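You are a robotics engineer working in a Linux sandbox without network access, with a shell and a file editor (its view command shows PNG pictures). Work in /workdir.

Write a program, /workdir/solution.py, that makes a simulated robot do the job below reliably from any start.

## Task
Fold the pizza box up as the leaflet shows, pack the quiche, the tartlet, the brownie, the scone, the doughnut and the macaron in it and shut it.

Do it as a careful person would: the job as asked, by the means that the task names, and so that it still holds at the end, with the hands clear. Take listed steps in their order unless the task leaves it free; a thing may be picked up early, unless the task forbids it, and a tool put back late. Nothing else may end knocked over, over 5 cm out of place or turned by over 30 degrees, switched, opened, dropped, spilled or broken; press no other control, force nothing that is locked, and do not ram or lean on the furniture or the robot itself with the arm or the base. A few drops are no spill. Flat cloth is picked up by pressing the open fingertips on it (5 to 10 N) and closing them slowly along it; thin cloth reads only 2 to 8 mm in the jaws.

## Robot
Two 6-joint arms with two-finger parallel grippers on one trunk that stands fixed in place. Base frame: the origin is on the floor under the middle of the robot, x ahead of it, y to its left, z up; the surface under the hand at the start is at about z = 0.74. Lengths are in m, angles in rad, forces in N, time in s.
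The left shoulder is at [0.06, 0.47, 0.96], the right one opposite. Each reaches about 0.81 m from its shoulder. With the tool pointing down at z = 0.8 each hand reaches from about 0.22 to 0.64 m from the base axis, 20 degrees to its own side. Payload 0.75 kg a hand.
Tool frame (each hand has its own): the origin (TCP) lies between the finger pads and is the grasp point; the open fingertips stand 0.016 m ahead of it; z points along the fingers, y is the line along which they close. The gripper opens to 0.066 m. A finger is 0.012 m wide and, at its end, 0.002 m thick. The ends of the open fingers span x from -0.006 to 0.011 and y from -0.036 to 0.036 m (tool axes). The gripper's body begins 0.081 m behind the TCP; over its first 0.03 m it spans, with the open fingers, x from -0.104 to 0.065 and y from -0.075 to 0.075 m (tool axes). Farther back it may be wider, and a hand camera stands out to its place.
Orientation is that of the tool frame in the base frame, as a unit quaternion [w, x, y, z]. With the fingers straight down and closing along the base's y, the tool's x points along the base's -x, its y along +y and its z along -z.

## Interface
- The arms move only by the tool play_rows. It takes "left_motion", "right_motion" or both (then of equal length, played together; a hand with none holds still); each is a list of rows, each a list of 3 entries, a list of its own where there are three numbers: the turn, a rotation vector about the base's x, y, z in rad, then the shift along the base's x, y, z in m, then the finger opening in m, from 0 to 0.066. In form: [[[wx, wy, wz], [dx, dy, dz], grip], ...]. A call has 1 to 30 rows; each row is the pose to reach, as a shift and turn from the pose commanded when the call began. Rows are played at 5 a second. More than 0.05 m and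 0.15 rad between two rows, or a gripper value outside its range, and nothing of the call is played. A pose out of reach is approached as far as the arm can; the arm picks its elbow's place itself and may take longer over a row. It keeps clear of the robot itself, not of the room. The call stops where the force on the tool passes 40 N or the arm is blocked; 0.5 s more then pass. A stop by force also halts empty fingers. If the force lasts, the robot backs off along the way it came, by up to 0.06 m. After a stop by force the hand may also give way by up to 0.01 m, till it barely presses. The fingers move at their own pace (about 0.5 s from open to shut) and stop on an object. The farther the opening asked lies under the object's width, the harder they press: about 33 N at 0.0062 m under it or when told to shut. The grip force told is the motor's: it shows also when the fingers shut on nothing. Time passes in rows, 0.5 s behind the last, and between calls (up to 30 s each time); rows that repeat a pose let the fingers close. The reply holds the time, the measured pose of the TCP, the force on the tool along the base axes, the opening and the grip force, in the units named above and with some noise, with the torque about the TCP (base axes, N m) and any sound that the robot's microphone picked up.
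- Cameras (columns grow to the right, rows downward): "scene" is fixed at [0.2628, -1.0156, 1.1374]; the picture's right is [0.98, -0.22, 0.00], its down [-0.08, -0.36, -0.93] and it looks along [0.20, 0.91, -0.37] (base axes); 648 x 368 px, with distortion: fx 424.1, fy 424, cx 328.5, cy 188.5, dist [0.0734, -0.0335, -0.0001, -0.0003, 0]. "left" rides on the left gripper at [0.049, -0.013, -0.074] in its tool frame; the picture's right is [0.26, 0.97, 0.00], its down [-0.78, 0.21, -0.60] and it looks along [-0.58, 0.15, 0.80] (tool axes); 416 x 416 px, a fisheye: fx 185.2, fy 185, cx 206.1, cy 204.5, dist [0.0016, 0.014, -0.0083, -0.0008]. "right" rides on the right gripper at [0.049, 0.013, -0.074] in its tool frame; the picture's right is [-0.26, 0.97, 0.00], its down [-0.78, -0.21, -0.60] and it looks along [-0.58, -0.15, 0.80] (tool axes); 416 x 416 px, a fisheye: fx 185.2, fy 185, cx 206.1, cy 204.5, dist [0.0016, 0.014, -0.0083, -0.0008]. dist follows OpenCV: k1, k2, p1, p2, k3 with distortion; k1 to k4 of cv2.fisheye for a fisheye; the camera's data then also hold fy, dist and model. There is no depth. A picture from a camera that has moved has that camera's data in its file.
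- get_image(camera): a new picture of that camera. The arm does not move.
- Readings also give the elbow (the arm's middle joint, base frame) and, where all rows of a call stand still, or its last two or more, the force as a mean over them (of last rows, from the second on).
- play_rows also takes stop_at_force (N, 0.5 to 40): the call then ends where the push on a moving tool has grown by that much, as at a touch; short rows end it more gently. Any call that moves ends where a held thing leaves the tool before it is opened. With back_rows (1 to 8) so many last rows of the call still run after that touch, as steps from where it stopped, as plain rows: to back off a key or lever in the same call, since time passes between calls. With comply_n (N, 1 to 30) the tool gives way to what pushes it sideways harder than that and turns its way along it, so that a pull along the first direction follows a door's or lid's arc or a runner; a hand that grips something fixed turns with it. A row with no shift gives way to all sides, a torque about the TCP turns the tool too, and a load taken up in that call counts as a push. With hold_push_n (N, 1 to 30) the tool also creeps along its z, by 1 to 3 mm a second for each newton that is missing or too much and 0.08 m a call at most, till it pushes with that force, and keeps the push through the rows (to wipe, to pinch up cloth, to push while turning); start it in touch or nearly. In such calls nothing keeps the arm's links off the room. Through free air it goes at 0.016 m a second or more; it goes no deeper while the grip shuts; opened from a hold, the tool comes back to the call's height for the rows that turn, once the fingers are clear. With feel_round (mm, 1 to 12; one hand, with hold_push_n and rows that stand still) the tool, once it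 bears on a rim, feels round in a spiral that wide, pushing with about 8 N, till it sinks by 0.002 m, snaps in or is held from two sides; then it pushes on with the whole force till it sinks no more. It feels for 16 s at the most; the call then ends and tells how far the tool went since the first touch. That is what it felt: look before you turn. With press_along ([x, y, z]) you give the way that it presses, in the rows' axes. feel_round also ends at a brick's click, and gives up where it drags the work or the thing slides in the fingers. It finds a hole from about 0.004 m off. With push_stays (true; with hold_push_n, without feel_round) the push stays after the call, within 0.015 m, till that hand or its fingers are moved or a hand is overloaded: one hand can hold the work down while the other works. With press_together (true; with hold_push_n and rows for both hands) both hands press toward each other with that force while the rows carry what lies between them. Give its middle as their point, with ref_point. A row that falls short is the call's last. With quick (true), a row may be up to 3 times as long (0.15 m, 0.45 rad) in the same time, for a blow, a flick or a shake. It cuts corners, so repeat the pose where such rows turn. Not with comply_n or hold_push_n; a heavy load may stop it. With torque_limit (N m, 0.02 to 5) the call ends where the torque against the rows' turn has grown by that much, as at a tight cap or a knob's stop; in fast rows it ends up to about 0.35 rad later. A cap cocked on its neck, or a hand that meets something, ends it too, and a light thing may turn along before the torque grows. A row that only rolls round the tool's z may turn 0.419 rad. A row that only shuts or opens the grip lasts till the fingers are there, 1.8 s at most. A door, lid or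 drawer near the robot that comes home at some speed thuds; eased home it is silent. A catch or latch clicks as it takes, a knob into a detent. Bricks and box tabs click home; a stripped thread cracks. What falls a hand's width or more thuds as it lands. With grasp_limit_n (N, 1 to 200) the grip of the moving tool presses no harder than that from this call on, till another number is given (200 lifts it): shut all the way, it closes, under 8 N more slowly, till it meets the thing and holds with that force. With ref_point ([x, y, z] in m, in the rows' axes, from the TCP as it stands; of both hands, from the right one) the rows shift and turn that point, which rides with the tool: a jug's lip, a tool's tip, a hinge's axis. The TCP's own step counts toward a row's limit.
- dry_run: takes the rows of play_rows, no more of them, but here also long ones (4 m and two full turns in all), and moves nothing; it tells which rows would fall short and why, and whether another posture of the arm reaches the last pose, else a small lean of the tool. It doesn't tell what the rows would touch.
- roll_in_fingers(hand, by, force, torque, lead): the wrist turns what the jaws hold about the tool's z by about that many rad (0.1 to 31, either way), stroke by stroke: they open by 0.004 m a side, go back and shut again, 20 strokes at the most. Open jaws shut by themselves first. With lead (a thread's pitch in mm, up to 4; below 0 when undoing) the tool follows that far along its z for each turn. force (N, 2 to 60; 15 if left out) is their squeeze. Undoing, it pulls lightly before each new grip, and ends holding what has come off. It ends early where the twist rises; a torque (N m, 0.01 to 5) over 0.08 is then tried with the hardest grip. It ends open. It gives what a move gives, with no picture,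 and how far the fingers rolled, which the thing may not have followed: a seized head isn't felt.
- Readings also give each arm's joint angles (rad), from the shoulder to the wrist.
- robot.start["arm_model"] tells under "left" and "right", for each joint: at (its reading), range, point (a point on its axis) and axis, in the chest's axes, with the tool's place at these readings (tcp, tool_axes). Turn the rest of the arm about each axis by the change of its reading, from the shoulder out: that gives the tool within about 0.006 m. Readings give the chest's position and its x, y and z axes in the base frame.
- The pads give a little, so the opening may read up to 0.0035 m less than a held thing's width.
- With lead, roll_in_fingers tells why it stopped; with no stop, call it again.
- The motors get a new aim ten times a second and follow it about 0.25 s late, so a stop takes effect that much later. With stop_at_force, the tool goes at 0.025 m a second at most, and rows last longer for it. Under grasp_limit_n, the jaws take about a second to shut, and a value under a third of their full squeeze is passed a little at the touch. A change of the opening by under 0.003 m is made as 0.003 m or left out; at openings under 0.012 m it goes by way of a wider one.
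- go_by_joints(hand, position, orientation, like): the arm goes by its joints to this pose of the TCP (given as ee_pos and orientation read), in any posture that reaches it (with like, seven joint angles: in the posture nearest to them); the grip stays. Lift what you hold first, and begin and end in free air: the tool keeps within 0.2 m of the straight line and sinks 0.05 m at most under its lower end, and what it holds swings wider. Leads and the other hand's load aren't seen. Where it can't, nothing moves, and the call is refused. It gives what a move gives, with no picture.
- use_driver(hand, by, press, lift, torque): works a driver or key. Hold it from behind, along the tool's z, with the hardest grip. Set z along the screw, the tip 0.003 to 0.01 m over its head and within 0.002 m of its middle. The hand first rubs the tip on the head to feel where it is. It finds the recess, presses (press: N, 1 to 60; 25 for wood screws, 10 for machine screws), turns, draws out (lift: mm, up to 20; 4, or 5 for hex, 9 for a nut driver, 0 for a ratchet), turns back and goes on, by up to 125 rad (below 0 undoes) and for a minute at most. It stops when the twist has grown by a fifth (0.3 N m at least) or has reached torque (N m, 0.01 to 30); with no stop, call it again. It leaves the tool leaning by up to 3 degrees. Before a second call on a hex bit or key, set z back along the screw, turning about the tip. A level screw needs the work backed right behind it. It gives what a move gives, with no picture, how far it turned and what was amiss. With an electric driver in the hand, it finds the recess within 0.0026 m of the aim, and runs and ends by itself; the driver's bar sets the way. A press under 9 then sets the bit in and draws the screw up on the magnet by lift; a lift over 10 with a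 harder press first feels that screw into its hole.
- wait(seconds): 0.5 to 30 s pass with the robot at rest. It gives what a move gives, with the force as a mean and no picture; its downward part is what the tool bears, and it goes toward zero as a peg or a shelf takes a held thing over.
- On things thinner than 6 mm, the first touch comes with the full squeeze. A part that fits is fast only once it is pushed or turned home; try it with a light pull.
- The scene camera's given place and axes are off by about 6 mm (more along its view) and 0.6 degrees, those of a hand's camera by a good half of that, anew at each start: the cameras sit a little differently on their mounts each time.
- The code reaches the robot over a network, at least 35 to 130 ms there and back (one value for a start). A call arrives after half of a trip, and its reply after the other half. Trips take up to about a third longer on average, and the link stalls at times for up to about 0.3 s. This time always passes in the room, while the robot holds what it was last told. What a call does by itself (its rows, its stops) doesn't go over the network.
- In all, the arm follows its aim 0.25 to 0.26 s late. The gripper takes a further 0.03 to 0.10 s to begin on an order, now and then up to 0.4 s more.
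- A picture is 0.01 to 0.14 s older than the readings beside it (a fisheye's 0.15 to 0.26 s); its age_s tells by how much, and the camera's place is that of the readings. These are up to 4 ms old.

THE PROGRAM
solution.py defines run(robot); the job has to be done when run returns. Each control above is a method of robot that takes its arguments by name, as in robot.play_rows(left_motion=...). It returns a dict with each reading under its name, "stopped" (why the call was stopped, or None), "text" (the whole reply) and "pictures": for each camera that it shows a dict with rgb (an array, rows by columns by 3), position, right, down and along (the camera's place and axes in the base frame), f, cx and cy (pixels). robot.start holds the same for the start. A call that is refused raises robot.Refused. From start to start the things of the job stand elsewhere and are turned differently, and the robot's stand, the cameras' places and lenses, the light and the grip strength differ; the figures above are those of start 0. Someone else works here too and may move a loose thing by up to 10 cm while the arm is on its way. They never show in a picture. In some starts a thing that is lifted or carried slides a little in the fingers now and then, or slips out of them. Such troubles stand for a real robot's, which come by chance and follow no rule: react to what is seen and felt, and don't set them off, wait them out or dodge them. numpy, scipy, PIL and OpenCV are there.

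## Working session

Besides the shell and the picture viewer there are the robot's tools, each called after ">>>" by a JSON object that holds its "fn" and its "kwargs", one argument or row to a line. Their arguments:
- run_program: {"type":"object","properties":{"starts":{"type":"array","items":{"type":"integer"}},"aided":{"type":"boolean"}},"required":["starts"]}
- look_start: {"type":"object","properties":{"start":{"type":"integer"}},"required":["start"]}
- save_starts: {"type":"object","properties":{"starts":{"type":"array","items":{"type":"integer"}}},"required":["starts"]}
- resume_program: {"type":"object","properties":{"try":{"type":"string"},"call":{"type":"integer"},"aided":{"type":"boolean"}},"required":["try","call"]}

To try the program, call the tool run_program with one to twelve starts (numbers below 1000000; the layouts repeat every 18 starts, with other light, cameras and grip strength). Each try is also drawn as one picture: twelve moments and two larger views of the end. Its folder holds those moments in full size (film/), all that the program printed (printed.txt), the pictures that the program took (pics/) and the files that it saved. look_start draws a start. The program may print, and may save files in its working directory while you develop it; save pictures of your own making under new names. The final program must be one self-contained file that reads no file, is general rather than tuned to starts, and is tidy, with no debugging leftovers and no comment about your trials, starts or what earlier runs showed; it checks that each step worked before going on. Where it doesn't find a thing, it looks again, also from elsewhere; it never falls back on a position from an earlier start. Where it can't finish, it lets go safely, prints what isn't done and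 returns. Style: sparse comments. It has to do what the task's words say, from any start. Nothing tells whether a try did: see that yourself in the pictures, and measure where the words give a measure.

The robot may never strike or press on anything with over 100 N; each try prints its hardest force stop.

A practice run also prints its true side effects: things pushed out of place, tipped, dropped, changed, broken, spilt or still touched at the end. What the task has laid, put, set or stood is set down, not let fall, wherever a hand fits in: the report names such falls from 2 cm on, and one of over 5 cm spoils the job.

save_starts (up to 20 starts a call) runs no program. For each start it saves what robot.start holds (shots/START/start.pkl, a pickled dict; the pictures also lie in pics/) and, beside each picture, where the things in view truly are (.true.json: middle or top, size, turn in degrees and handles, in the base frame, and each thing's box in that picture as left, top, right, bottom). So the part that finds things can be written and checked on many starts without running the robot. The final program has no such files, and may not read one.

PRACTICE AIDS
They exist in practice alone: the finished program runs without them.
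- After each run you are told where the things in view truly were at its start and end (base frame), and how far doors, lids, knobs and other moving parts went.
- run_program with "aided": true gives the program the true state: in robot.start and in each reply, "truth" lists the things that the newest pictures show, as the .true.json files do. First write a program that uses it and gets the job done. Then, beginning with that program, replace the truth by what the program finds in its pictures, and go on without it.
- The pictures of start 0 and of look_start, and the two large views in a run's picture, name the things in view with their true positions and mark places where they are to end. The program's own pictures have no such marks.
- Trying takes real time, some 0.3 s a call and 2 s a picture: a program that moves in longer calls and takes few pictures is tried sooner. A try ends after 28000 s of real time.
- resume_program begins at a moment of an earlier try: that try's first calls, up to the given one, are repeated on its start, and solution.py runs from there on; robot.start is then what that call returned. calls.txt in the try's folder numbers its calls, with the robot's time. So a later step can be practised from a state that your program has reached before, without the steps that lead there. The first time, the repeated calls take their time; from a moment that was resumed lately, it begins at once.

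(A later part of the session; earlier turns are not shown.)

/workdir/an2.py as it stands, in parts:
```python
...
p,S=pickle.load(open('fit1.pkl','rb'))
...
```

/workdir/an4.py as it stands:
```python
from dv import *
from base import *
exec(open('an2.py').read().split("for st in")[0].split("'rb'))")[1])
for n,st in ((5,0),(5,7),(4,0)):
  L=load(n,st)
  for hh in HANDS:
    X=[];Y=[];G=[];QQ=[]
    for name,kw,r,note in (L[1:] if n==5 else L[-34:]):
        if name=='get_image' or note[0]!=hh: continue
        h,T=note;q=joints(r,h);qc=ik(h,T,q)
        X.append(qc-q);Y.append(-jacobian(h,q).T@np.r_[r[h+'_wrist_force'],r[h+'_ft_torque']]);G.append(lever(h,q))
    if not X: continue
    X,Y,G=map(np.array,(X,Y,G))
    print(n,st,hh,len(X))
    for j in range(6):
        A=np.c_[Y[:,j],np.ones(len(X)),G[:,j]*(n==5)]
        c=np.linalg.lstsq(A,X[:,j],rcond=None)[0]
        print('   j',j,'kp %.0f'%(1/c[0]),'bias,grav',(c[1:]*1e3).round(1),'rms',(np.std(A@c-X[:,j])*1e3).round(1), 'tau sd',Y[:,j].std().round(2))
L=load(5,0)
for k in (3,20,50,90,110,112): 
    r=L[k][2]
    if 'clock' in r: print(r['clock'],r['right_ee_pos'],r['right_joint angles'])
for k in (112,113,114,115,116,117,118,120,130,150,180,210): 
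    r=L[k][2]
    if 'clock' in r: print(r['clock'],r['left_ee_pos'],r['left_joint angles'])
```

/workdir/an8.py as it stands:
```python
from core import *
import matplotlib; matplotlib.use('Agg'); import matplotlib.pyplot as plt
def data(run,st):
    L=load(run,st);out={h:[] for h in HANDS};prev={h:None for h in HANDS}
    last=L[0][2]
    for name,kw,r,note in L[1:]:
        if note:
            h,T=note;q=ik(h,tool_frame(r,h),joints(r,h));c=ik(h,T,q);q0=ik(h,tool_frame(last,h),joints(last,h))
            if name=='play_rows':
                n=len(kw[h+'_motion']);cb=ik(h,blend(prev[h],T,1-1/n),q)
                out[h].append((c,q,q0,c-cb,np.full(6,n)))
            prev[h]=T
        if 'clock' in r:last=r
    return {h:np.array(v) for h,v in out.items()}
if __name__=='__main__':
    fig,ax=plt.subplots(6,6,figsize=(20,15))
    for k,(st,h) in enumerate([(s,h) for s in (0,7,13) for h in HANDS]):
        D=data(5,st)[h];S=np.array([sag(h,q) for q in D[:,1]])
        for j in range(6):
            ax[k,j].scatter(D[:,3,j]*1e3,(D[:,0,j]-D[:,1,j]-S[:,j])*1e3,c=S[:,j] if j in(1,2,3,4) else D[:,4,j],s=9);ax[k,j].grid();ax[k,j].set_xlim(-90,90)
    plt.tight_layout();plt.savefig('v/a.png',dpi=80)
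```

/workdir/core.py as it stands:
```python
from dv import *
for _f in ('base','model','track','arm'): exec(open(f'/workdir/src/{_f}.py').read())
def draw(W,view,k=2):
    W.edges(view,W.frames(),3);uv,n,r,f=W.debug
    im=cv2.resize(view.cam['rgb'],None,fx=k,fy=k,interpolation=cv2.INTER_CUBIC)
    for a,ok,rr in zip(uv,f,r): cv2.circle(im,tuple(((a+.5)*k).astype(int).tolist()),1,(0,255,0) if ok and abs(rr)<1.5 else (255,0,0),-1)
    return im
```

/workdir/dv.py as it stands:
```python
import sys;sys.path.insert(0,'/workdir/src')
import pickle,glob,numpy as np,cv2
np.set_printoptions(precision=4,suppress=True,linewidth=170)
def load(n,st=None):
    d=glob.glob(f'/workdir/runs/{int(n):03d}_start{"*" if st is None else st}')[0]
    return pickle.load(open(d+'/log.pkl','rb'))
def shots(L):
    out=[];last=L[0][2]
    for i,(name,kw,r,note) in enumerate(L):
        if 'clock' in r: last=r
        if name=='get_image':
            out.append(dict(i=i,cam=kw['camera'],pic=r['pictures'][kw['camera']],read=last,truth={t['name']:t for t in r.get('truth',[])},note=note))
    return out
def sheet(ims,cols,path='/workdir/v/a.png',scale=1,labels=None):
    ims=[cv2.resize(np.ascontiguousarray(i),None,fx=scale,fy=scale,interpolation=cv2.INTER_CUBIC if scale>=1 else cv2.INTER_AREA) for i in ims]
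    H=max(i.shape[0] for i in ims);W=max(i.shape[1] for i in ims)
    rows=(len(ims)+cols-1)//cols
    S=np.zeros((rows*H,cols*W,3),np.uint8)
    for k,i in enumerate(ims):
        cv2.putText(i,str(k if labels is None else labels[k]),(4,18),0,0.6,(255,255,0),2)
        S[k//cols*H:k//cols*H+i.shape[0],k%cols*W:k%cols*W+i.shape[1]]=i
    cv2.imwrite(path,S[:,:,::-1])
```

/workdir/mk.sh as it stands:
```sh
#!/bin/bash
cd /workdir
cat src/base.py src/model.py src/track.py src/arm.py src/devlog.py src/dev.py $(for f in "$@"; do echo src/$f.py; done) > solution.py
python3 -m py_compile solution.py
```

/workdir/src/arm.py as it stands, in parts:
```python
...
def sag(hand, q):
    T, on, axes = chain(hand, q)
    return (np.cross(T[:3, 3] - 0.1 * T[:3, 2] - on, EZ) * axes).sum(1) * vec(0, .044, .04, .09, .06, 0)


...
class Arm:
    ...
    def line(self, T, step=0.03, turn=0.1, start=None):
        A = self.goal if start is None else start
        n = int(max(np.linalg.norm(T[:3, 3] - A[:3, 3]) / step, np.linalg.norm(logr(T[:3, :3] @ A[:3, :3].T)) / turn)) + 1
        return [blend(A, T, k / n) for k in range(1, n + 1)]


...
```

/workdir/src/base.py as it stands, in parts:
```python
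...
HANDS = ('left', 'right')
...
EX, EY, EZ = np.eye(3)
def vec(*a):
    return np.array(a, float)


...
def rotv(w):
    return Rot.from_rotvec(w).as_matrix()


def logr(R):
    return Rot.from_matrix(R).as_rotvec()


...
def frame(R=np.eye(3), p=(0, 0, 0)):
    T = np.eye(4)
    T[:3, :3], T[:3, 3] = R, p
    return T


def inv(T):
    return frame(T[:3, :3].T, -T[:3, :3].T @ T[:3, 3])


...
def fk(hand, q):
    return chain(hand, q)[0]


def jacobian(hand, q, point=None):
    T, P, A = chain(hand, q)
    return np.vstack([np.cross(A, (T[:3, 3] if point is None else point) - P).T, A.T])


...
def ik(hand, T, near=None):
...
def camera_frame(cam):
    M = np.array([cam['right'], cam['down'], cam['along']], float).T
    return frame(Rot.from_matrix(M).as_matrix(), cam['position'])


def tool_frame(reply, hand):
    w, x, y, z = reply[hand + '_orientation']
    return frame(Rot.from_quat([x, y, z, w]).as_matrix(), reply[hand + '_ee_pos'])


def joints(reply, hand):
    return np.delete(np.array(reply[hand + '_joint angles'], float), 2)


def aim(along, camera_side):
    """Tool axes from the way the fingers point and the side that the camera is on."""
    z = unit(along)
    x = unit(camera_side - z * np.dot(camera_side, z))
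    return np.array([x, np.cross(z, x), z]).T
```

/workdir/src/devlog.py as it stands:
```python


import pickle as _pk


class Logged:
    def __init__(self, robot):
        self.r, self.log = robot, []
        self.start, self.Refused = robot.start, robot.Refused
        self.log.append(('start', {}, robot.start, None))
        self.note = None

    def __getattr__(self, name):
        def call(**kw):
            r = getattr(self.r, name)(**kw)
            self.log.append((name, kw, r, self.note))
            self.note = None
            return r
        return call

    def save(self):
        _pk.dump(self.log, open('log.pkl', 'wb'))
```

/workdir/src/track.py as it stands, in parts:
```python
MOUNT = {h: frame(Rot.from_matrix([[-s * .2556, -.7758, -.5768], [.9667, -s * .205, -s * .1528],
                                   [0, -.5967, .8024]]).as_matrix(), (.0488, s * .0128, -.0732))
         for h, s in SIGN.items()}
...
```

```bash
cd /workdir && cat >> dv.py <<'EOF'
def scatter(x,y,c=None,xl=None,yl=None,W=300,H=230,grid=5):
    im=np.full((H,W,3),255,np.uint8);x=np.asarray(x,float);y=np.asarray(y,float)
    xl=xl or (x.min(),x.max());yl=yl or (y.min()-1,y.max()+1)
    px=lambda a:int((a-xl[0])/(xl[1]-xl[0])*(W-1));py=lambda a:int((yl[1]-a)/(yl[1]-yl[0])*(H-1))
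    for g in np.arange(np.ceil(yl[0]/grid)*grid,yl[1],grid):
        cv2.line(im,(0,py(g)),(W,py(g)),(120,)*3 if g==0 else (220,)*3,1);cv2.putText(im,'%g'%g,(W-28,py(g)),0,.35,(0,0,0))
    cv2.line(im,(px(0),0),(px(0),H),(120,)*3,1);cv2.rectangle(im,(0,0),(W-1,H-1),(0,0,0))
    c=np.zeros(len(x)) if c is None else (np.asarray(c,float)-np.min(c))/(np.ptp(c)+1e-9)
    for a,b,k in zip(x,y,c): cv2.circle(im,(px(a),py(b)),2,(int(255*k),0,int(255*(1-k))),-1)
    return im
EOF
python3 - <<'EOF'
import re
s=open('/workdir/an8.py').read()
s=s.replace("import matplotlib; matplotlib.use('Agg'); import matplotlib.pyplot as plt\n","")
s=s.split("if __name__")[0]+'''if __name__=='__main__':
    ims=[]
    for k,(st,h) in enumerate([(s,h) for s in (0,7,13) for h in HANDS]):
        D=data(5,st)[h];S=np.array([sag(h,q) for q in D[:,1]])
        for j in range(6):
            ims.append(scatter(D[:,3,j]*1e3,(D[:,0,j]-D[:,1,j]-S[:,j])*1e3,S[:,j] if j in(1,2,3,4) else D[:,4,j],xl=(-90,90)))
    sheet(ims,6,labels=['']*36)
'''
open('/workdir/an8.py','w').write(s)
EOF
python3 an8.py; python3 an4.py | head -45
```

```text
5 0 left 86
   j 0 kp 2020 bias,grav [0.6 0. ] rms 3.2 tau sd 0.36
   j 1 kp 355 bias,grav [-17.9  -5. ] rms 14.1 tau sd 0.5
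   j 2 kp 114 bias,grav [ 15.7 -71.4] rms 5.8 tau sd 0.97
   j 3 kp 515 bias,grav [  -0.8 -183.2] rms 5.6 tau sd 0.11
   j 4 kp -1699 bias,grav [  -0.4 -118.1] rms 4.7 tau sd 0.69
   j 5 kp 8 bias,grav [  1.3 451.2] rms 6.1 tau sd 0.04
5 0 right 87
   j 0 kp 439 bias,grav [-0.3  0. ] rms 4.5 tau sd 0.3
   j 1 kp 80 bias,grav [-17.7  -1.5] rms 11.4 tau sd 0.43
   j 2 kp 80 bias,grav [ 12.5 -72. ] rms 5.9 tau sd 0.75
   j 3 kp -889 bias,grav [   0.9 -141.2] rms 5.7 tau sd 0.09
   j 4 kp -422 bias,grav [   0.8 -122.9] rms 4.9 tau sd 0.47
   j 5 kp 14 bias,grav [   0.3 -215.8] rms 7.0 tau sd 0.03
5 7 left 86
   j 0 kp 1161 bias,grav [1. 0.] rms 4.7 tau sd 0.29
   j 1 kp 123 bias,grav [-16.3  -6.3] rms 14.4 tau sd 0.4
   j 2 kp 99 bias,grav [ 13.4 -62.6] rms 8.5 tau sd 0.78
   j 3 kp 109 bias,grav [  -0.4 -223.5] rms 5.4 tau sd 0.1
   j 4 kp -529 bias,grav [ -1.5 -91.2] rms 6.0 tau sd 0.59
   j 5 kp 8 bias,grav [  1.1 173.3] rms 6.3 tau sd 0.04
5 7 right 87
   j 0 kp 396 bias,grav [-2.5  0. ] rms 5.7 tau sd 0.28
   j 1 kp 70 bias,grav [-12.9 -10. ] rms 10.8 tau sd 0.48
   j 2 kp 85 bias,grav [  21.1 -104. ] rms 7.9 tau sd 0.7
   j 3 kp -132 bias,grav [   2.4 -151.2] rms 6.0 tau sd 0.09
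   j 4 kp -1320 bias,grav [  0.5 -40.1] rms 6.2 tau sd 0.44
   j 5 kp 7 bias,grav [ -2.5 394.5] rms 8.0 tau sd 0.04
4 0 left 1
   j 0 kp -536 bias,grav [7.2 0. ] rms 0.0 tau sd 0.0
   j 1 kp 253 bias,grav [-11.7   0. ] rms 0.0 tau sd 0.0
   j 2 kp 249 bias,grav [5.9 0. ] rms 0.0 tau sd 0.0
   j 3 kp 239 bias,grav [-27.4   0. ] rms 0.0 tau sd 0.0
   j 4 kp -170 bias,grav [-9.3  0. ] rms 0.0 tau sd 0.0
   j 5 kp -1272 bias,grav [26.9  0. ] rms 0.0 tau sd 0.0
4 0 right 32
   j 0 kp -5813423150392268800 bias,grav [6.5 0. ] rms 0.0 tau sd 0.23
   j 1 kp 201 bias,grav [-3.4  0. ] rms 8.3 tau sd 4.24
   j 2 kp 710 bias,grav [8.2 0. ] rms 2.3 tau sd 0.73
   j 3 kp 2469 bias,grav [-28.1   0. ] rms 0.3 tau sd 0.08
   j 4 kp 108 bias,grav [-43.4   0. ] rms 3.0 tau sd 1.28
   j 5 kp 707 bias,grav [28.6  0. ] rms 0.8 tau sd 0.02
5.8 [0.3292, -0.4191, 0.9448] [0.187, -0.185, 0.0, 2.171, -0.002, 1.175, 0.185]
21.4 [0.3281, -0.4195, 0.9444] [0.185, -0.187, 0.0, 2.176, 0.0, 1.175, 0.183]
127.4 [0.2979, -0.178, 0.8852] [0.874, 0.009, 0.0, 2.267, 0.058, 0.422, -0.887]
```

View /workdir/v/a.png

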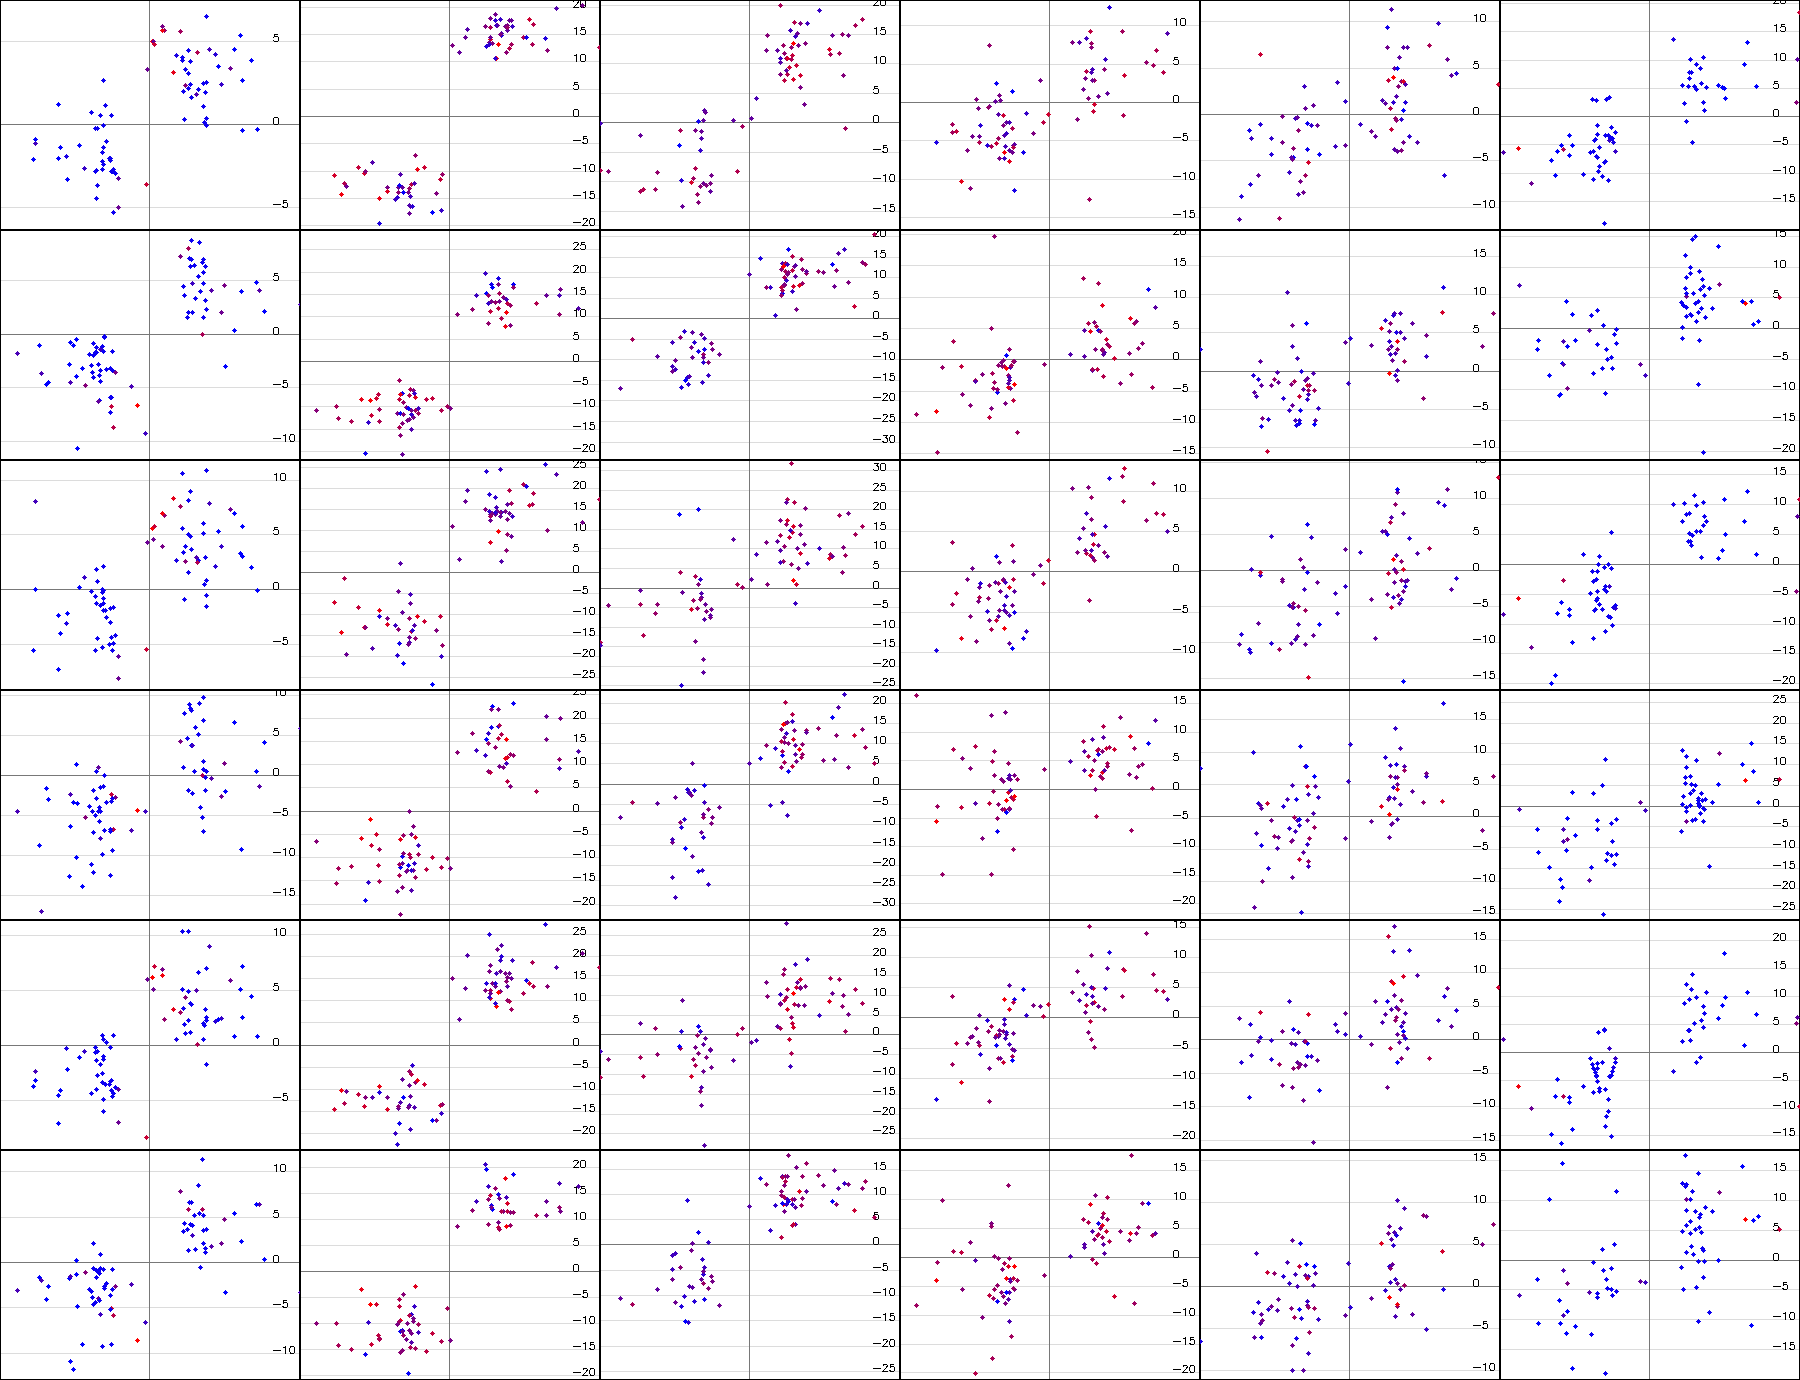

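```bash
cd /workdir && cat > src/exp9.py <<'EOF'


def job(robot):
    h = 'right'
    for p in [(.54, -.15, .80), (.27, -.16, .80)]:
        T = frame(aim(-EZ, -EY), p); q0 = ik(h, T)
        x, y, z, w = Rot.from_matrix(T[:3, :3]).as_quat()
        robot.note = ('go', q0)
        robot.go_by_joints(hand=h, position=list(p), orientation=[w, x, y, z], like=np.insert(q0, 2, 0).tolist())
        cmd = [T]
        def play(offsets, tag):
            A = cmd[0]; Cs = [fk(h, q0 + o * vec(1, -1, 1, 1, 1, 1)) for o in offsets]
            robot.note = (tag, q0 + offsets[-1] * vec(1, -1, 1, 1, 1, 1))
            robot.play_rows(right_motion=[[logr(C[:3, :3] @ A[:3, :3].T).tolist(), (C[:3, 3] - A[:3, 3]).tolist(), .066] for C in Cs])
            cmd[0] = Cs[-1]
        for o in list(range(1, 11)) + list(range(9, -11, -1)) + list(range(-9, 11)):
            play([o * .004], 'saw')
        for n in (2, 4, 8):
            for s in (-1, 1):
                play(np.linspace(-s * .04, s * .04, n + 1)[1:], f'ramp{n}')
                robot.note = ('wait', q0 + s * .04 * vec(1, -1, 1, 1, 1, 1)); robot.wait(seconds=1)
        for k in range(2):
            for s in (-1, 1):
                play(s * (.04 - vec(.04, .015, .005, .001, 0)), 'ease')
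                robot.note = ('wait', q0 + s * .04 * vec(1, -1, 1, 1, 1, 1)); robot.wait(seconds=10)
EOF
./mk.sh exp9
cat > an9.py <<'EOF'
from core import *
L=load(sys.argv[1]);h='right';ims=[];S=[]
for name,kw,r,note in L[1:]:
    q=ik(h,tool_frame(r,h),joints(r,h));d=(note[1]-q-sag(h,q))*1e3
    if note[0]=='saw': S.append((note[1],q,d));continue
    print(note[0],d.round(1))
S=np.array(S).reshape(2,-1,3,6)
for P in S:
    for j in range(6): ims.append(scatter((P[:,0,j]-P[:,0,j].mean())*1e3,P[:,2,j],np.arange(len(P))))
sheet(ims,6,labels=['']*36)
EOF
```

```text
(no output)
```

>>> {"fn": "run_program", "kwargs": {
  "starts": [15],
  "aided": true
}}

```text
start 15: the program ran to its end; ended at 222 s after 142 calls; force stops 0; side effects: none; picture: runs/012_start15/film.png
truly, at the start (base frame, m): pizza box middle [0.385, -0.156, 0.741], turned -178.0 degrees; quiche middle [0.52, 0.246, 0.759], turned 143.0 degrees; pizza box inside top [0.385, -0.158, 0.743], turned -178.0 degrees; tartlet middle [0.454, 0.294, 0.759], turned 143.0 degrees; brownie middle [0.471, 0.18, 0.76], turned 143.0 degrees; scone middle [0.405, 0.229, 0.763], turned 143.0 degrees; doughnut middle [0.422, 0.114, 0.761], turned 143.0 degrees; macaron middle [0.356, 0.163, 0.761], turned 143.0 degrees; pastry board middle [0.438, 0.204, 0.745], turned 143.0 degrees; pizza box right front ear middle [0.26, -0.033, 0.741], turned to -0.0 degrees (shut 90.0, open 0.0); pizza box right side middle [0.263, -0.16, 0.741], turned to 0.0 degrees (shut 90.0, open 0.0); pizza box front wall middle [0.381, -0.03, 0.741], turned to -0.0 degrees (shut 90.0, open 0.0); pizza box inner wall middle [0.379, 0.027, 0.741], turned to 0.0 degrees (shut 90.0, open 0.0); pizza box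 wall top middle [0.38, -0.001, 0.741], turned to -0.0 degrees (shut 90.0, open 0.0); pizza box right back ear middle [0.267, -0.286, 0.741], turned to 0.0 degrees (shut 90.0, open 0.0); pizza box left front ear middle [0.503, -0.026, 0.741], turned to -0.0 degrees (shut 90.0, open 0.0)
truly, at the end (base frame, m): pizza box middle [0.385, -0.156, 0.741], turned -178.0 degrees; quiche middle [0.52, 0.246, 0.759], turned 143.0 degrees; pizza box inside top [0.385, -0.158, 0.743], turned -178.0 degrees; tartlet middle [0.454, 0.294, 0.759], turned 143.0 degrees; brownie middle [0.471, 0.18, 0.76], turned 143.0 degrees; scone middle [0.405, 0.229, 0.763], turned 143.0 degrees; doughnut middle [0.422, 0.114, 0.761], turned 143.0 degrees; macaron middle [0.356, 0.163, 0.761], turned 143.0 degrees; pizza box right side middle [0.263, -0.16, 0.741], turned to 0.0 degrees (shut 90.0, open 0.0); pizza box right back ear middle [0.267, -0.286, 0.741], turned to 0.0 degrees (shut 90.0, open 0.0); pizza box right front ear middle [0.26, -0.033, 0.741], turned to -0.0 degrees (shut 90.0, open 0.0); pizza box back wall middle [0.388, -0.283, 0.741], turned to -0.0 degrees (shut 90.0, open 0.0); pizza box front wall middle [0.381, -0.03, 0.741], turned to -0.0 degrees (shut 90.0, open 0.0); pizza box wall top middle [0.38, -0.001, 0.741], turned to -0.0 degrees (shut 90.0, open 0.0); pizza box inner wall middle [0.379, 0.027, 0.741], turned to 0.0 degrees (shut 90.0, open 0.0); pizza box right lid wing middle [0.28, -0.411, 0.741], turned to 0.0 degrees (shut 90.0, open 0.0)
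truly, parts that move: pizza box right front ear turns from 90 (shut) to 0 (open) degrees: -0 at the start, -0 to -0 on the way, -0 at the end; pizza box right side turns from 90 (shut) to 0 (open) degrees: 0 at the start, 0 to 0 on the way, 0 at the end; pizza box front wall turns from 90 (shut) to 0 (open) degrees: -0 at the start, -0 to -0 on the way, -0 at the end; pizza box inner wall turns from 90 (shut) to 0 (open) degrees: 0 at the start, 0 to 0 on the way, 0 at the end; pizza box wall top turns from 90 (shut) to 0 (open) degrees: -0 at the start, -0 to -0 on the way, -0 at the end; pizza box right back ear turns from 90 (shut) to 0 (open) degrees: 0 at the start, 0 to 0 on the way, 0 at the end; pizza box left front ear turns from 90 (shut) to 0 (open) degrees: -0 at the start, -0 to -0 on the way, -0 at the end; pizza box left side turns from 90 (shut) to 0 (open) degrees: 0 at the start, 0 to 0 on the way, 0 at the end
```

```bash
cd /workdir && python3 an9.py 12
```

```text
go [-1.1 14.4 -4.2 -0.1 -4.3 -3.9]
ramp2 [  3.7  18.2 -11.   -5.4  -2.   -2.7]
wait [ 4.  13.  -1.9 -0.3 -0.4 -0.8]
ramp2 [  0.  -11.9   4.3   0.5   6.   10.9]
wait [-0.  -9.6 -0.3  0.4  8.3  8.1]
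ramp4 [-0.4 13.6 -0.9 -5.9 -5.5 -0.9]
wait [-0.2 15.3 -3.4 -0.8  0.7  0.7]
ramp4 [  2.5 -18.   15.5   5.3  -2.4   7.7]
wait [  2.3 -16.1  11.3   5.2  -0.    6.2]
ramp8 [-5.5 12.5  1.9 -0.3 -3.9 -1.8]
wait [-4.4 11.4  1.7 -1.2  1.3 -3.3]
ramp8 [  3.8 -13.4   4.5   0.8   5.4   6. ]
wait [  3.6 -12.3   2.9   0.8   5.8   5.9]
ease [ -4.9   8.3  11.   -3.5 -13.7  -2.9]
wait [ -2.8   6.1  14.8  -4.  -13.2  -0.6]
ease [  5.8 -14.3   4.6   0.9   6.2   5.3]
wait [  4.  -10.9   5.6   0.9   1.7   6.1]
ease [-8.5 12.2  1.6  2.7 -6.9 -5.5]
wait [-5.6  8.9  6.2  2.2 -6.1 -2.5]
ease [  4.5 -12.4   2.7   2.8  -5.8   3.3]
wait [  2.6 -10.7   9.3   3.8  -7.7   3.8]
go [  4.9 -12.8  11.7  -2.9  -6.9   4.2]
ramp2 [-2.5  8.5 -2.4 -3.4 -6.5 -4. ]
wait [-2.7  8.2 -2.6  1.6  1.6 -8.1]
ramp2 [  3.3 -11.6   7.6   6.4   2.8  -2.3]
wait [ 2.9 -9.9  6.3  5.8  0.4 -2.3]
ramp4 [-2.3  8.2 -2.3 -6.9 -8.  -1.3]
wait [-2.3  7.3 -1.6 -6.4 -5.7 -1.6]
ramp4 [  5.  -10.1   9.7   3.6  -2.3   5.5]
wait [ 5.5 -9.5  5.9  2.8 -1.2  5.2]
ramp8 [-6.3  7.9 -0.2 -0.5 -8.3 -4.2]
wait [-5.8  7.3  0.3 -0.1 -6.3 -1.3]
ramp8 [ 4.1 -6.   4.5  5.2  4.6  3.6]
wait [ 5.3 -6.1  4.6  2.   3.   7. ]
ease [-3.6  9.6 -2.  -6.5 -7.6  1.4]
wait [-3.6  8.4  1.4 -2.6 -6.  -2.8]
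ease [ 5.9 -9.7  9.4  3.4 -2.4  0.9]
wait [ 4.1 -7.2  5.9  3.2 -1.4 -0.7]
ease [-4.3 11.8 -4.8 -6.4 -7.1  0.7]
wait [-2.2  9.7 -1.8 -5.6 -3.9  3.5]
ease [ 6.  -6.9  4.5  1.8  3.9  3.6]
wait [ 1.6 -4.2  3.   3.6  0.4 -2.1]
```

View /workdir/v/a.png

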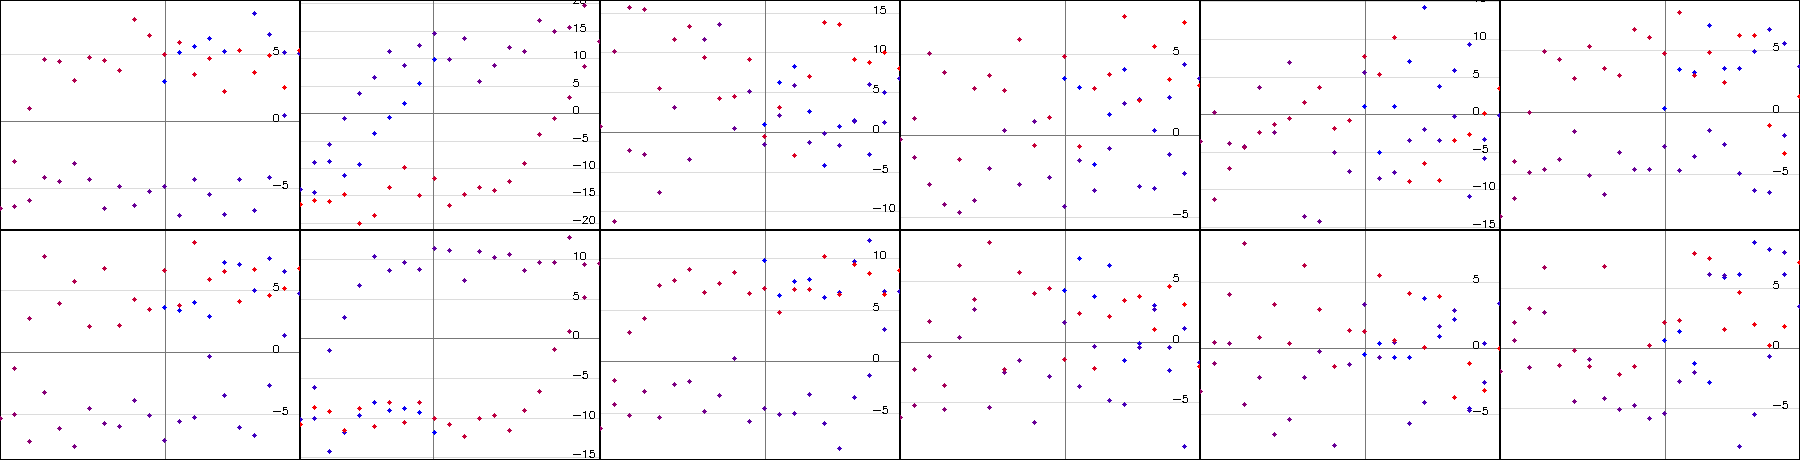

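```bash
cd /workdir && cat > an10.py <<'EOF'
from core import *
L=load(12);h='left'
Q=np.array([joints(r,h) for n,k,r,_ in L[1:]]);Ts=[tool_frame(r,h) for n,k,r,_ in L[1:]]
print('idle joints diff sd',np.diff(Q,axis=0).std(0)/1.41*1e3)
print('idle pos',np.diff([T[:3,3] for T in Ts],axis=0).std(0)/1.41*1e3,'rot',np.std([logr(A[:3,:3]@B[:3,:3].T) for A,B in zip(Ts,Ts[1:])],0)/1.41*1e3)
h='right'
Q=np.array([joints(r,h) for n,k,r,_ in L[1:]]);Ts=[tool_frame(r,h) for n,k,r,_ in L[1:]]
E=np.array([np.r_[T[:3,3]-fk(h,q)[:3,3],logr(T[:3,:3]@fk(h,q)[:3,:3].T)] for T,q in zip(Ts,Q)])*1e3
print('pose-fk',E[:70].mean(0),E[:70].std(0),E[72:].mean(0),E[72:].std(0))
print(L[5][2]['right_orientation'],L[5][2]['right_ee_pos'],L[5][2]['right_joint angles'])
ims=[];S=[]
for name,kw,r,note in L[1:]:
    q=joints(r,h);d=(note[1]-q-sag(h,q))*1e3
    if note[0]=='saw': S.append((note[1],q,d));continue
    print(note[0],d.round(1))
S=np.array(S).reshape(2,-1,3,6)
for P in S:
    for j in range(6): ims.append(scatter((P[:,0,j]-P[:,0,j].mean())*1e3,P[:,2,j],np.arange(len(P))))
sheet(ims,6,labels=['']*36)
L=load(11)
for s in shots(L)[:8]:
    if s['cam']=='right':
        C=camera_frame(s['pic'])@inv(MOUNT['right']);T=tool_frame(s['read'],'right');F=fk('right',joints(s['read'],'right'))
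        print(((C-T)[:3,3]*1e3).round(1),(logr(C[:3,:3]@T[:3,:3].T)*1e3).round(1),'|',((C-F)[:3,3]*1e3).round(1),(logr(C[:3,:3]@F[:3,:3].T)*1e3).round(1))
print(s['pic']['right'],s['pic']['position'])
EOF
python3 an10.py
```

```text
idle joints diff sd [0.119  0.119  0.1677 0.     0.119  0.    ]
idle pos [0.0143 0.0207 0.0133] rot [0.119  0.119  0.0014]
pose-fk [-0.1015 -0.0575  0.3676  0.7391 -0.1519 -0.9587] [0.2939 0.2866 0.387  1.0203 1.3028 1.2724] [-0.2181 -0.2858  0.1242  0.8611  0.1687 -1.0634] [0.2851 0.2758 0.2368 1.059  1.0637 1.3183]
[-0.02, -0.706, 0.708, 0.011] [0.5268, -0.1487, 0.7873] [0.599, 1.018, 0.0, 0.824, 0.012, 1.344, -0.972]
go [-2.  11.7 -1.6 -0.  -6.  -3.8]
ramp2 [ 3.  16.  -8.5 -4.7 -3.8 -1.8]
wait [ 3.  11.1  0.6  0.3 -1.7 -1.8]
ramp2 [  0.  -12.6   5.2   1.7   7.7  10.2]
wait [  0.  -12.7   2.1   1.7   5.7  10.2]
ramp4 [ 0.  14.  -2.4 -4.7 -3.7  2.2]
wait [ 0.  12.1  2.6 -1.7 -3.7  2.2]
ramp4 [  3.  -19.6  17.2   4.7  -2.3   8.2]
wait [  3.  -19.6  15.1   4.7  -2.3   8.2]
ramp8 [-5.  11.1  5.6  0.3 -5.7 -1.8]
wait [-5.  11.1  4.6  0.3  0.3 -1.8]
ramp8 [  3.  -15.6  10.1   1.7   0.7   8.2]
wait [  3.  -15.6   9.1   1.7   0.7   8.2]
ease [ -5.    7.1  12.6  -2.7 -15.8   0.2]
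wait [ -4.    4.1  18.6  -2.7 -15.8   0.2]
ease [  5.  -14.7   5.1   2.7   5.7   6.2]
wait [  3.  -10.7   3.2   1.7   4.7   5.2]
ease [-9.  11.1  2.6  2.4 -6.8 -3.8]
wait [-5.   7.1  9.6  4.4 -6.7 -3.8]
ease [  3.  -14.7   3.1   4.7  -6.4   3.2]
wait [  1.  -10.7   9.2   4.7  -6.3   3.2]
go [  3.4 -13.8  12.9  -0.   -7.3   3.6]
ramp2 [-3.6  7.7 -0.9 -1.8 -7.  -5.4]
wait [-3.6  7.7 -0.8  2.2  0.  -5.4]
ramp2 [  3.4 -12.4  10.8   8.9   0.5  -2.4]
wait [  3.4 -11.4   8.7   6.9  -1.5  -2.4]
ramp4 [-3.6  7.7 -0.9 -4.9 -7.  -1.4]
wait [-3.6  5.7  1.1 -4.9 -6.  -1.4]
ramp4 [  4.4 -12.4  12.8   4.8  -4.5   4.6]
wait [  4.4 -11.5   8.7   4.8  -4.5   4.6]
ramp8 [-6.6  5.7  1.1  2.2 -9.1 -5.4]
wait [-6.6  5.7  3.2  2.2 -7.  -3.4]
ramp8 [ 4.4 -7.4  6.8  4.8  2.5  4.6]
wait [ 4.4 -7.4  6.8  4.8  2.5  4.6]
ease [-3.6  8.7 -0.8 -4.9 -7.  -0.4]
wait [-3.6  7.7  3.2 -2.8 -6.  -0.4]
ease [  4.4 -11.4  10.8   4.8  -2.5  -0.4]
wait [ 3.4 -9.5  8.8  2.8 -4.5 -0.4]
ease [-3.6 10.7 -2.9 -4.9 -9.   1.6]
wait [-1.6  7.7  3.2 -4.9 -9.   1.6]
ease [ 6.4 -7.5  5.8  1.8  4.5  3.6]
wait [ 3.4 -5.5  5.8  4.8 -1.5 -0.4]
[-0.5  0.3  0.3] [-1.6  1.1  0.6] | [-0.9  0.2  0.4] [ 1.2  0.9 -0.1]
[-0.2  0.4  0.5] [-0.6  0.8  1.7] | [-0.2  0.6  0.9] [2.6 0.  0.1]
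[ 0.3 -0.1  0.3] [ 0.2 -1.9 -0.7] | [0.1 0.1 0.9] [ 1.6 -3.7  1.1]
[-0.1  0.4  0.2] [0.8 1.9 0.4] | [-0.7  0.1  0.3] [0.7 2.1 0.3]
[-0.2  0.2  0.6] [ 3.6 -2.3  0.4] | [-0.6  0.4  0.8] [ 5.2 -1.6  0.6]
[-0.6  0.2  0.3] [-0.2  2.5  0.4] | [-0.6 -0.2  0.7] [ 0.4  1.6 -0.8]
[-0.1  0.3  0.5] [-0.2  1.1  1.4] | [-0.5 -0.2  0.6] [ 1.1  2.1 -0.7]
[ 0.9704 -0.2416  0.    ] [ 0.2554 -0.9812  1.1904]
```

View /workdir/v/a.png

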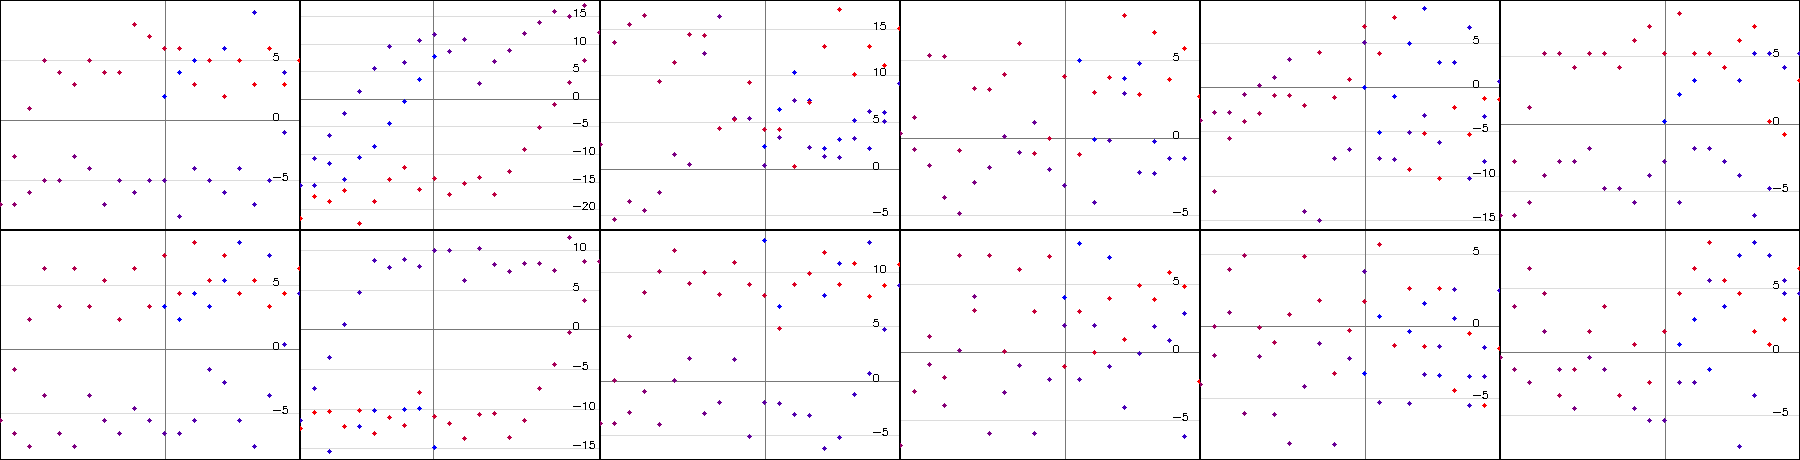

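```bash
cd /workdir && cat > an11.py <<'EOF'
from core import *
def series(run,h='right',st=None):
    L=load(run,st);r=L[0][2];q=joints(r,h);C=fk(h,q+sag(h,q));out=[]
    for name,kw,r,note in L[1:]:
        if name=='go_by_joints' and kw['hand']==h:
            w,x,y,z=kw['orientation'];C=frame(Rot.from_quat([x,y,z,w]).as_matrix(),kw['position'])
        if name=='play_rows' and h+'_motion' in kw:
            if r['stopped'] or any('reach' in k for k in r): break
            w,d,g=kw[h+'_motion'][-1];C=frame(rotv(w)@C[:3,:3],C[:3,3]+d)
            q=joints(r,h);c=ik(h,C,q)
            out.append((c-q,-jacobian(h,q).T@np.r_[r[h+'_wrist_force'],r[h+'_ft_torque']],q,np.r_[r[h+'_wrist_force'],r[h+'_ft_torque']]))
    return np.array(out)
if __name__=='__main__':
    ims=[]
    for run in (8,10,11,12):
        D=series(run);S=np.array([sag('right',q) for q in D[:,2]])
        for j in range(6):
            ims.append(scatter(D[:,1,j],(D[:,0,j]-S[:,j])*1e3,D[:,3,2]))
        print(run,[(D[:,1,j].min().round(2),D[:,1,j].max().round(2)) for j in range(6)])
    sheet(ims,6,labels=['']*36)
EOF
python3 an11.py | sed 's/np.float64//g'
```

```text
8 [((-1.02), (1.07)), ((-0.87), (8.71)), ((-1.7), (3.01)), ((-0.47), (0.63)), ((-3.27), (0.91)), ((-0.47), (0.35))]
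10 [((-1.58), (1.3)), ((-1.24), (9.22)), ((-1.49), (3.82)), ((-1.38), (0.69)), ((-4.64), (1.3)), ((-0.37), (0.26))]
11 [((-1.5), (1.4)), ((-1.42), (8.76)), ((-1.62), (3.28)), ((-1.18), (0.67)), ((-4.08), (1.2)), ((-0.44), (0.16))]
12 [((-0.8), (0.7)), ((-1.28), (1.06)), ((-1.58), (1.71)), ((-0.29), (0.3)), ((-1.12), (1.31)), ((-0.07), (0.07))]
```

View /workdir/v/a.png

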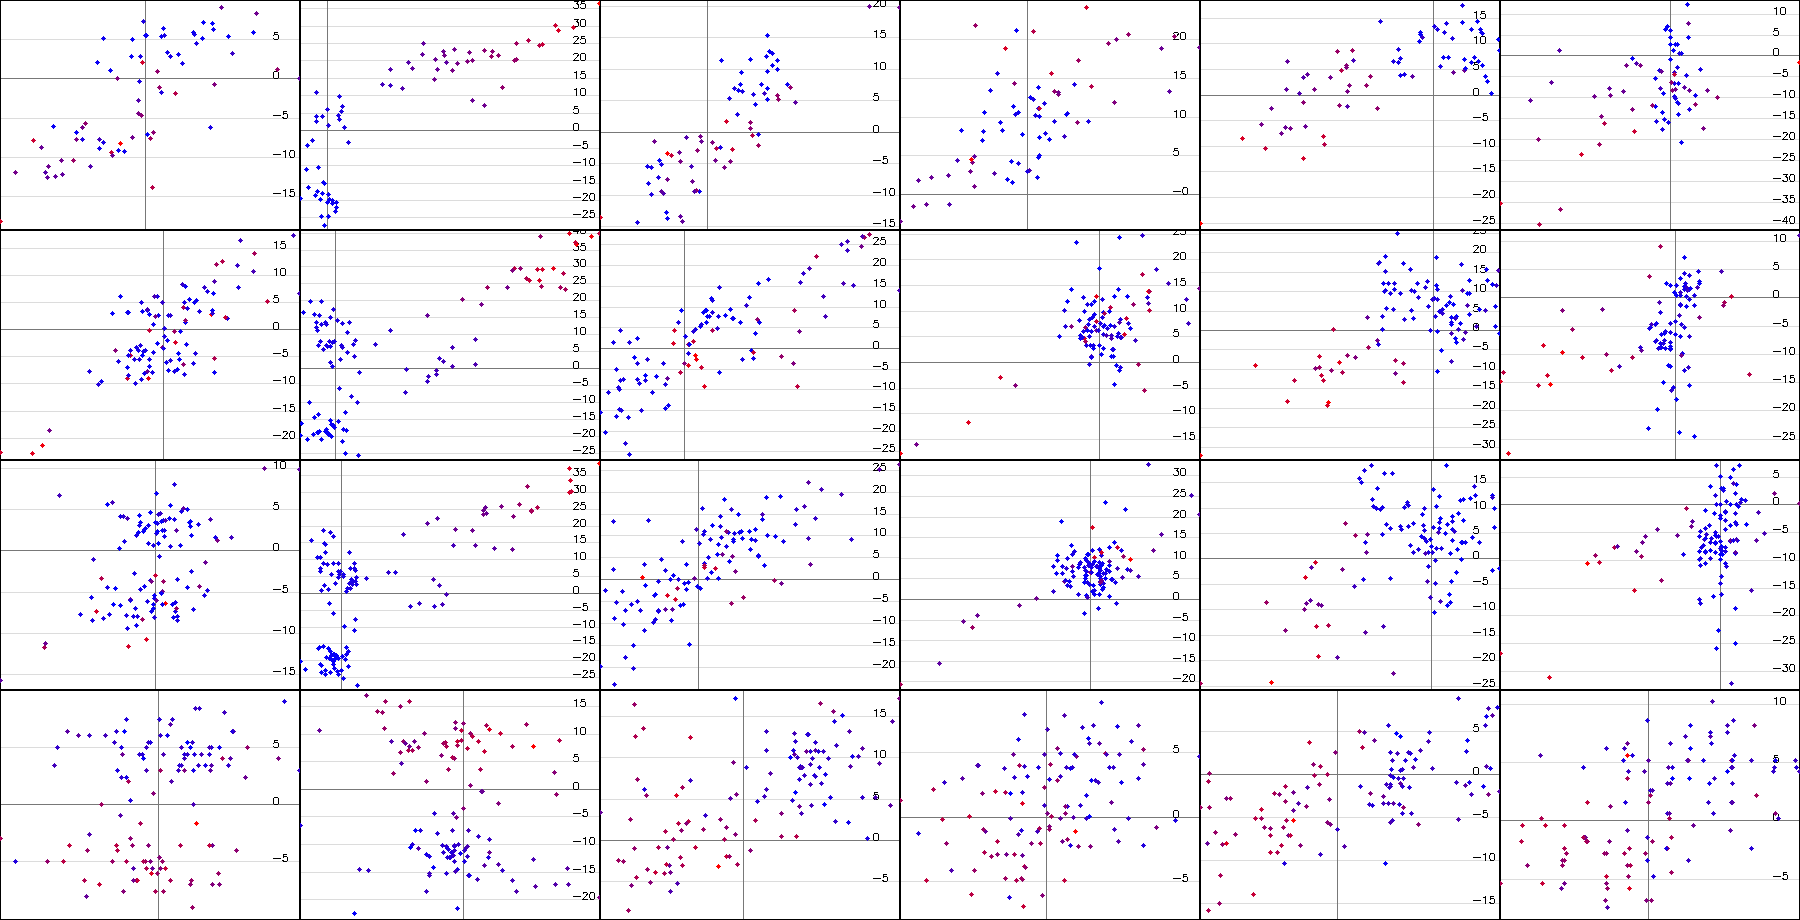

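```bash
cd /workdir && cat > an12.py <<'EOF'
from an11 import *
for j in range(6):
    X=[];Y=[]
    for k,run in enumerate((7,8,10,11)):
        D=series(run);S=np.array([sag('right',q) for q in D[:,2]])
        dq=np.diff(D[:,2,j]);D=D[1:];S=S[1:];ok=np.abs(dq)>0.004
        con=(np.linalg.norm(D[:,3,:3],axis=1)>7)
        X.append(np.c_[D[:,1,j]*con,D[:,1,j]*~con,np.sign(dq),S[:,j],np.tile(np.eye(4)[k],(len(D),1))][ok]);Y.append((D[:,0,j])[ok])
    X=np.vstack(X);Y=np.concatenate(Y);c=np.linalg.lstsq(X,Y,rcond=None)[0]
    print(j,'kp %.0f'%(1/c[0]),'free',(c[1]*1e3).round(1),'f',(c[2]*1e3).round(1),'sag',c[3].round(2),'b',(c[4:]*1e3).round(1),'rms',(np.std(X@c-Y)*1e3).round(1))
D=series(12)
for P in (D[5:50],D[65:110]):
    dq=np.diff(P[:,2]+P[:,0],axis=0);R=P[1:,0]
    keep=np.array([k for k in range(7,len(dq)) if (np.sign(dq[k-7:k+1,0])==np.sign(dq[k,0])).all()])
    s=np.sign(dq[keep,0]);R=R[keep].copy()
    for v in (-1,1): R[s==v]-=R[s==v].mean(0)
    J=jacobian('right',P[0,2]);print('joint sd',(R.std(0)*1e3).round(1),'cart sd',((R@J.T).std(0)*1e3).round(2))
# free air force bias
for run in (8,11,12):
    D=series(run);free=np.linalg.norm(D[:,3,:3],axis=1)<7;dq=np.sign(np.diff(D[:,2],axis=0));D=D[1:];free=free[1:]
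    for j in (2,4):
        c=np.linalg.lstsq(np.c_[dq[free],np.ones(free.sum())],D[free,1,j],rcond=None)[0];print(run,j,c.round(2))
EOF
python3 an12.py
```

```text
0 kp 108 free 3.2 f 4.7 sag 0.0 b [-0.5 -0.8 -0.2 -1.2] rms 2.8
1 kp 312 free 3.3 f 11.7 sag 0.28 b [-20.1 -19.9 -18.4 -19.6] rms 4.8
2 kp 212 free 4.3 f 4.9 sag 1.64 b [5.5 5.8 6.7 8.9] rms 5.2
3 kp 67 free 9.8 f 2.2 sag -0.74 b [9.9 9.9 6.5 6.8] rms 4.5
4 kp 138 free -0.6 f 2.8 sag -0.47 b [12.  10.6  7.1  6.5] rms 5.8
5 kp 31 free -5.7 f 3.5 sag -0.0 b [-7.2 -5.5 -5.1 -5.4] rms 7.0
joint sd [1.5 3.2 5.6 2.3 5.6 2.1] cart sd [0.7  0.54 0.65 2.95 3.03 2.07]
joint sd [1.5 1.4 2.  2.9 3.2 2.8] cart sd [0.5  0.54 0.36 2.58 2.88 2.95]
8 2 [-0.09 -0.27  0.52  0.18 -0.05  0.1   0.02]
8 4 [ 0.   -0.31  0.26  0.12 -0.07  0.07 -0.  ]
11 2 [-0.   -0.26  0.65 -0.16  0.07  0.02 -0.04]
11 4 [-0.1  -0.38  0.35 -0.11  0.02 -0.09 -0.1 ]
12 2 [ 0.22 -0.14  0.4   0.06 -0.08  0.06  0.02]
12 4 [ 0.2  -0.08  0.25  0.11 -0.07  0.08  0.06]
```

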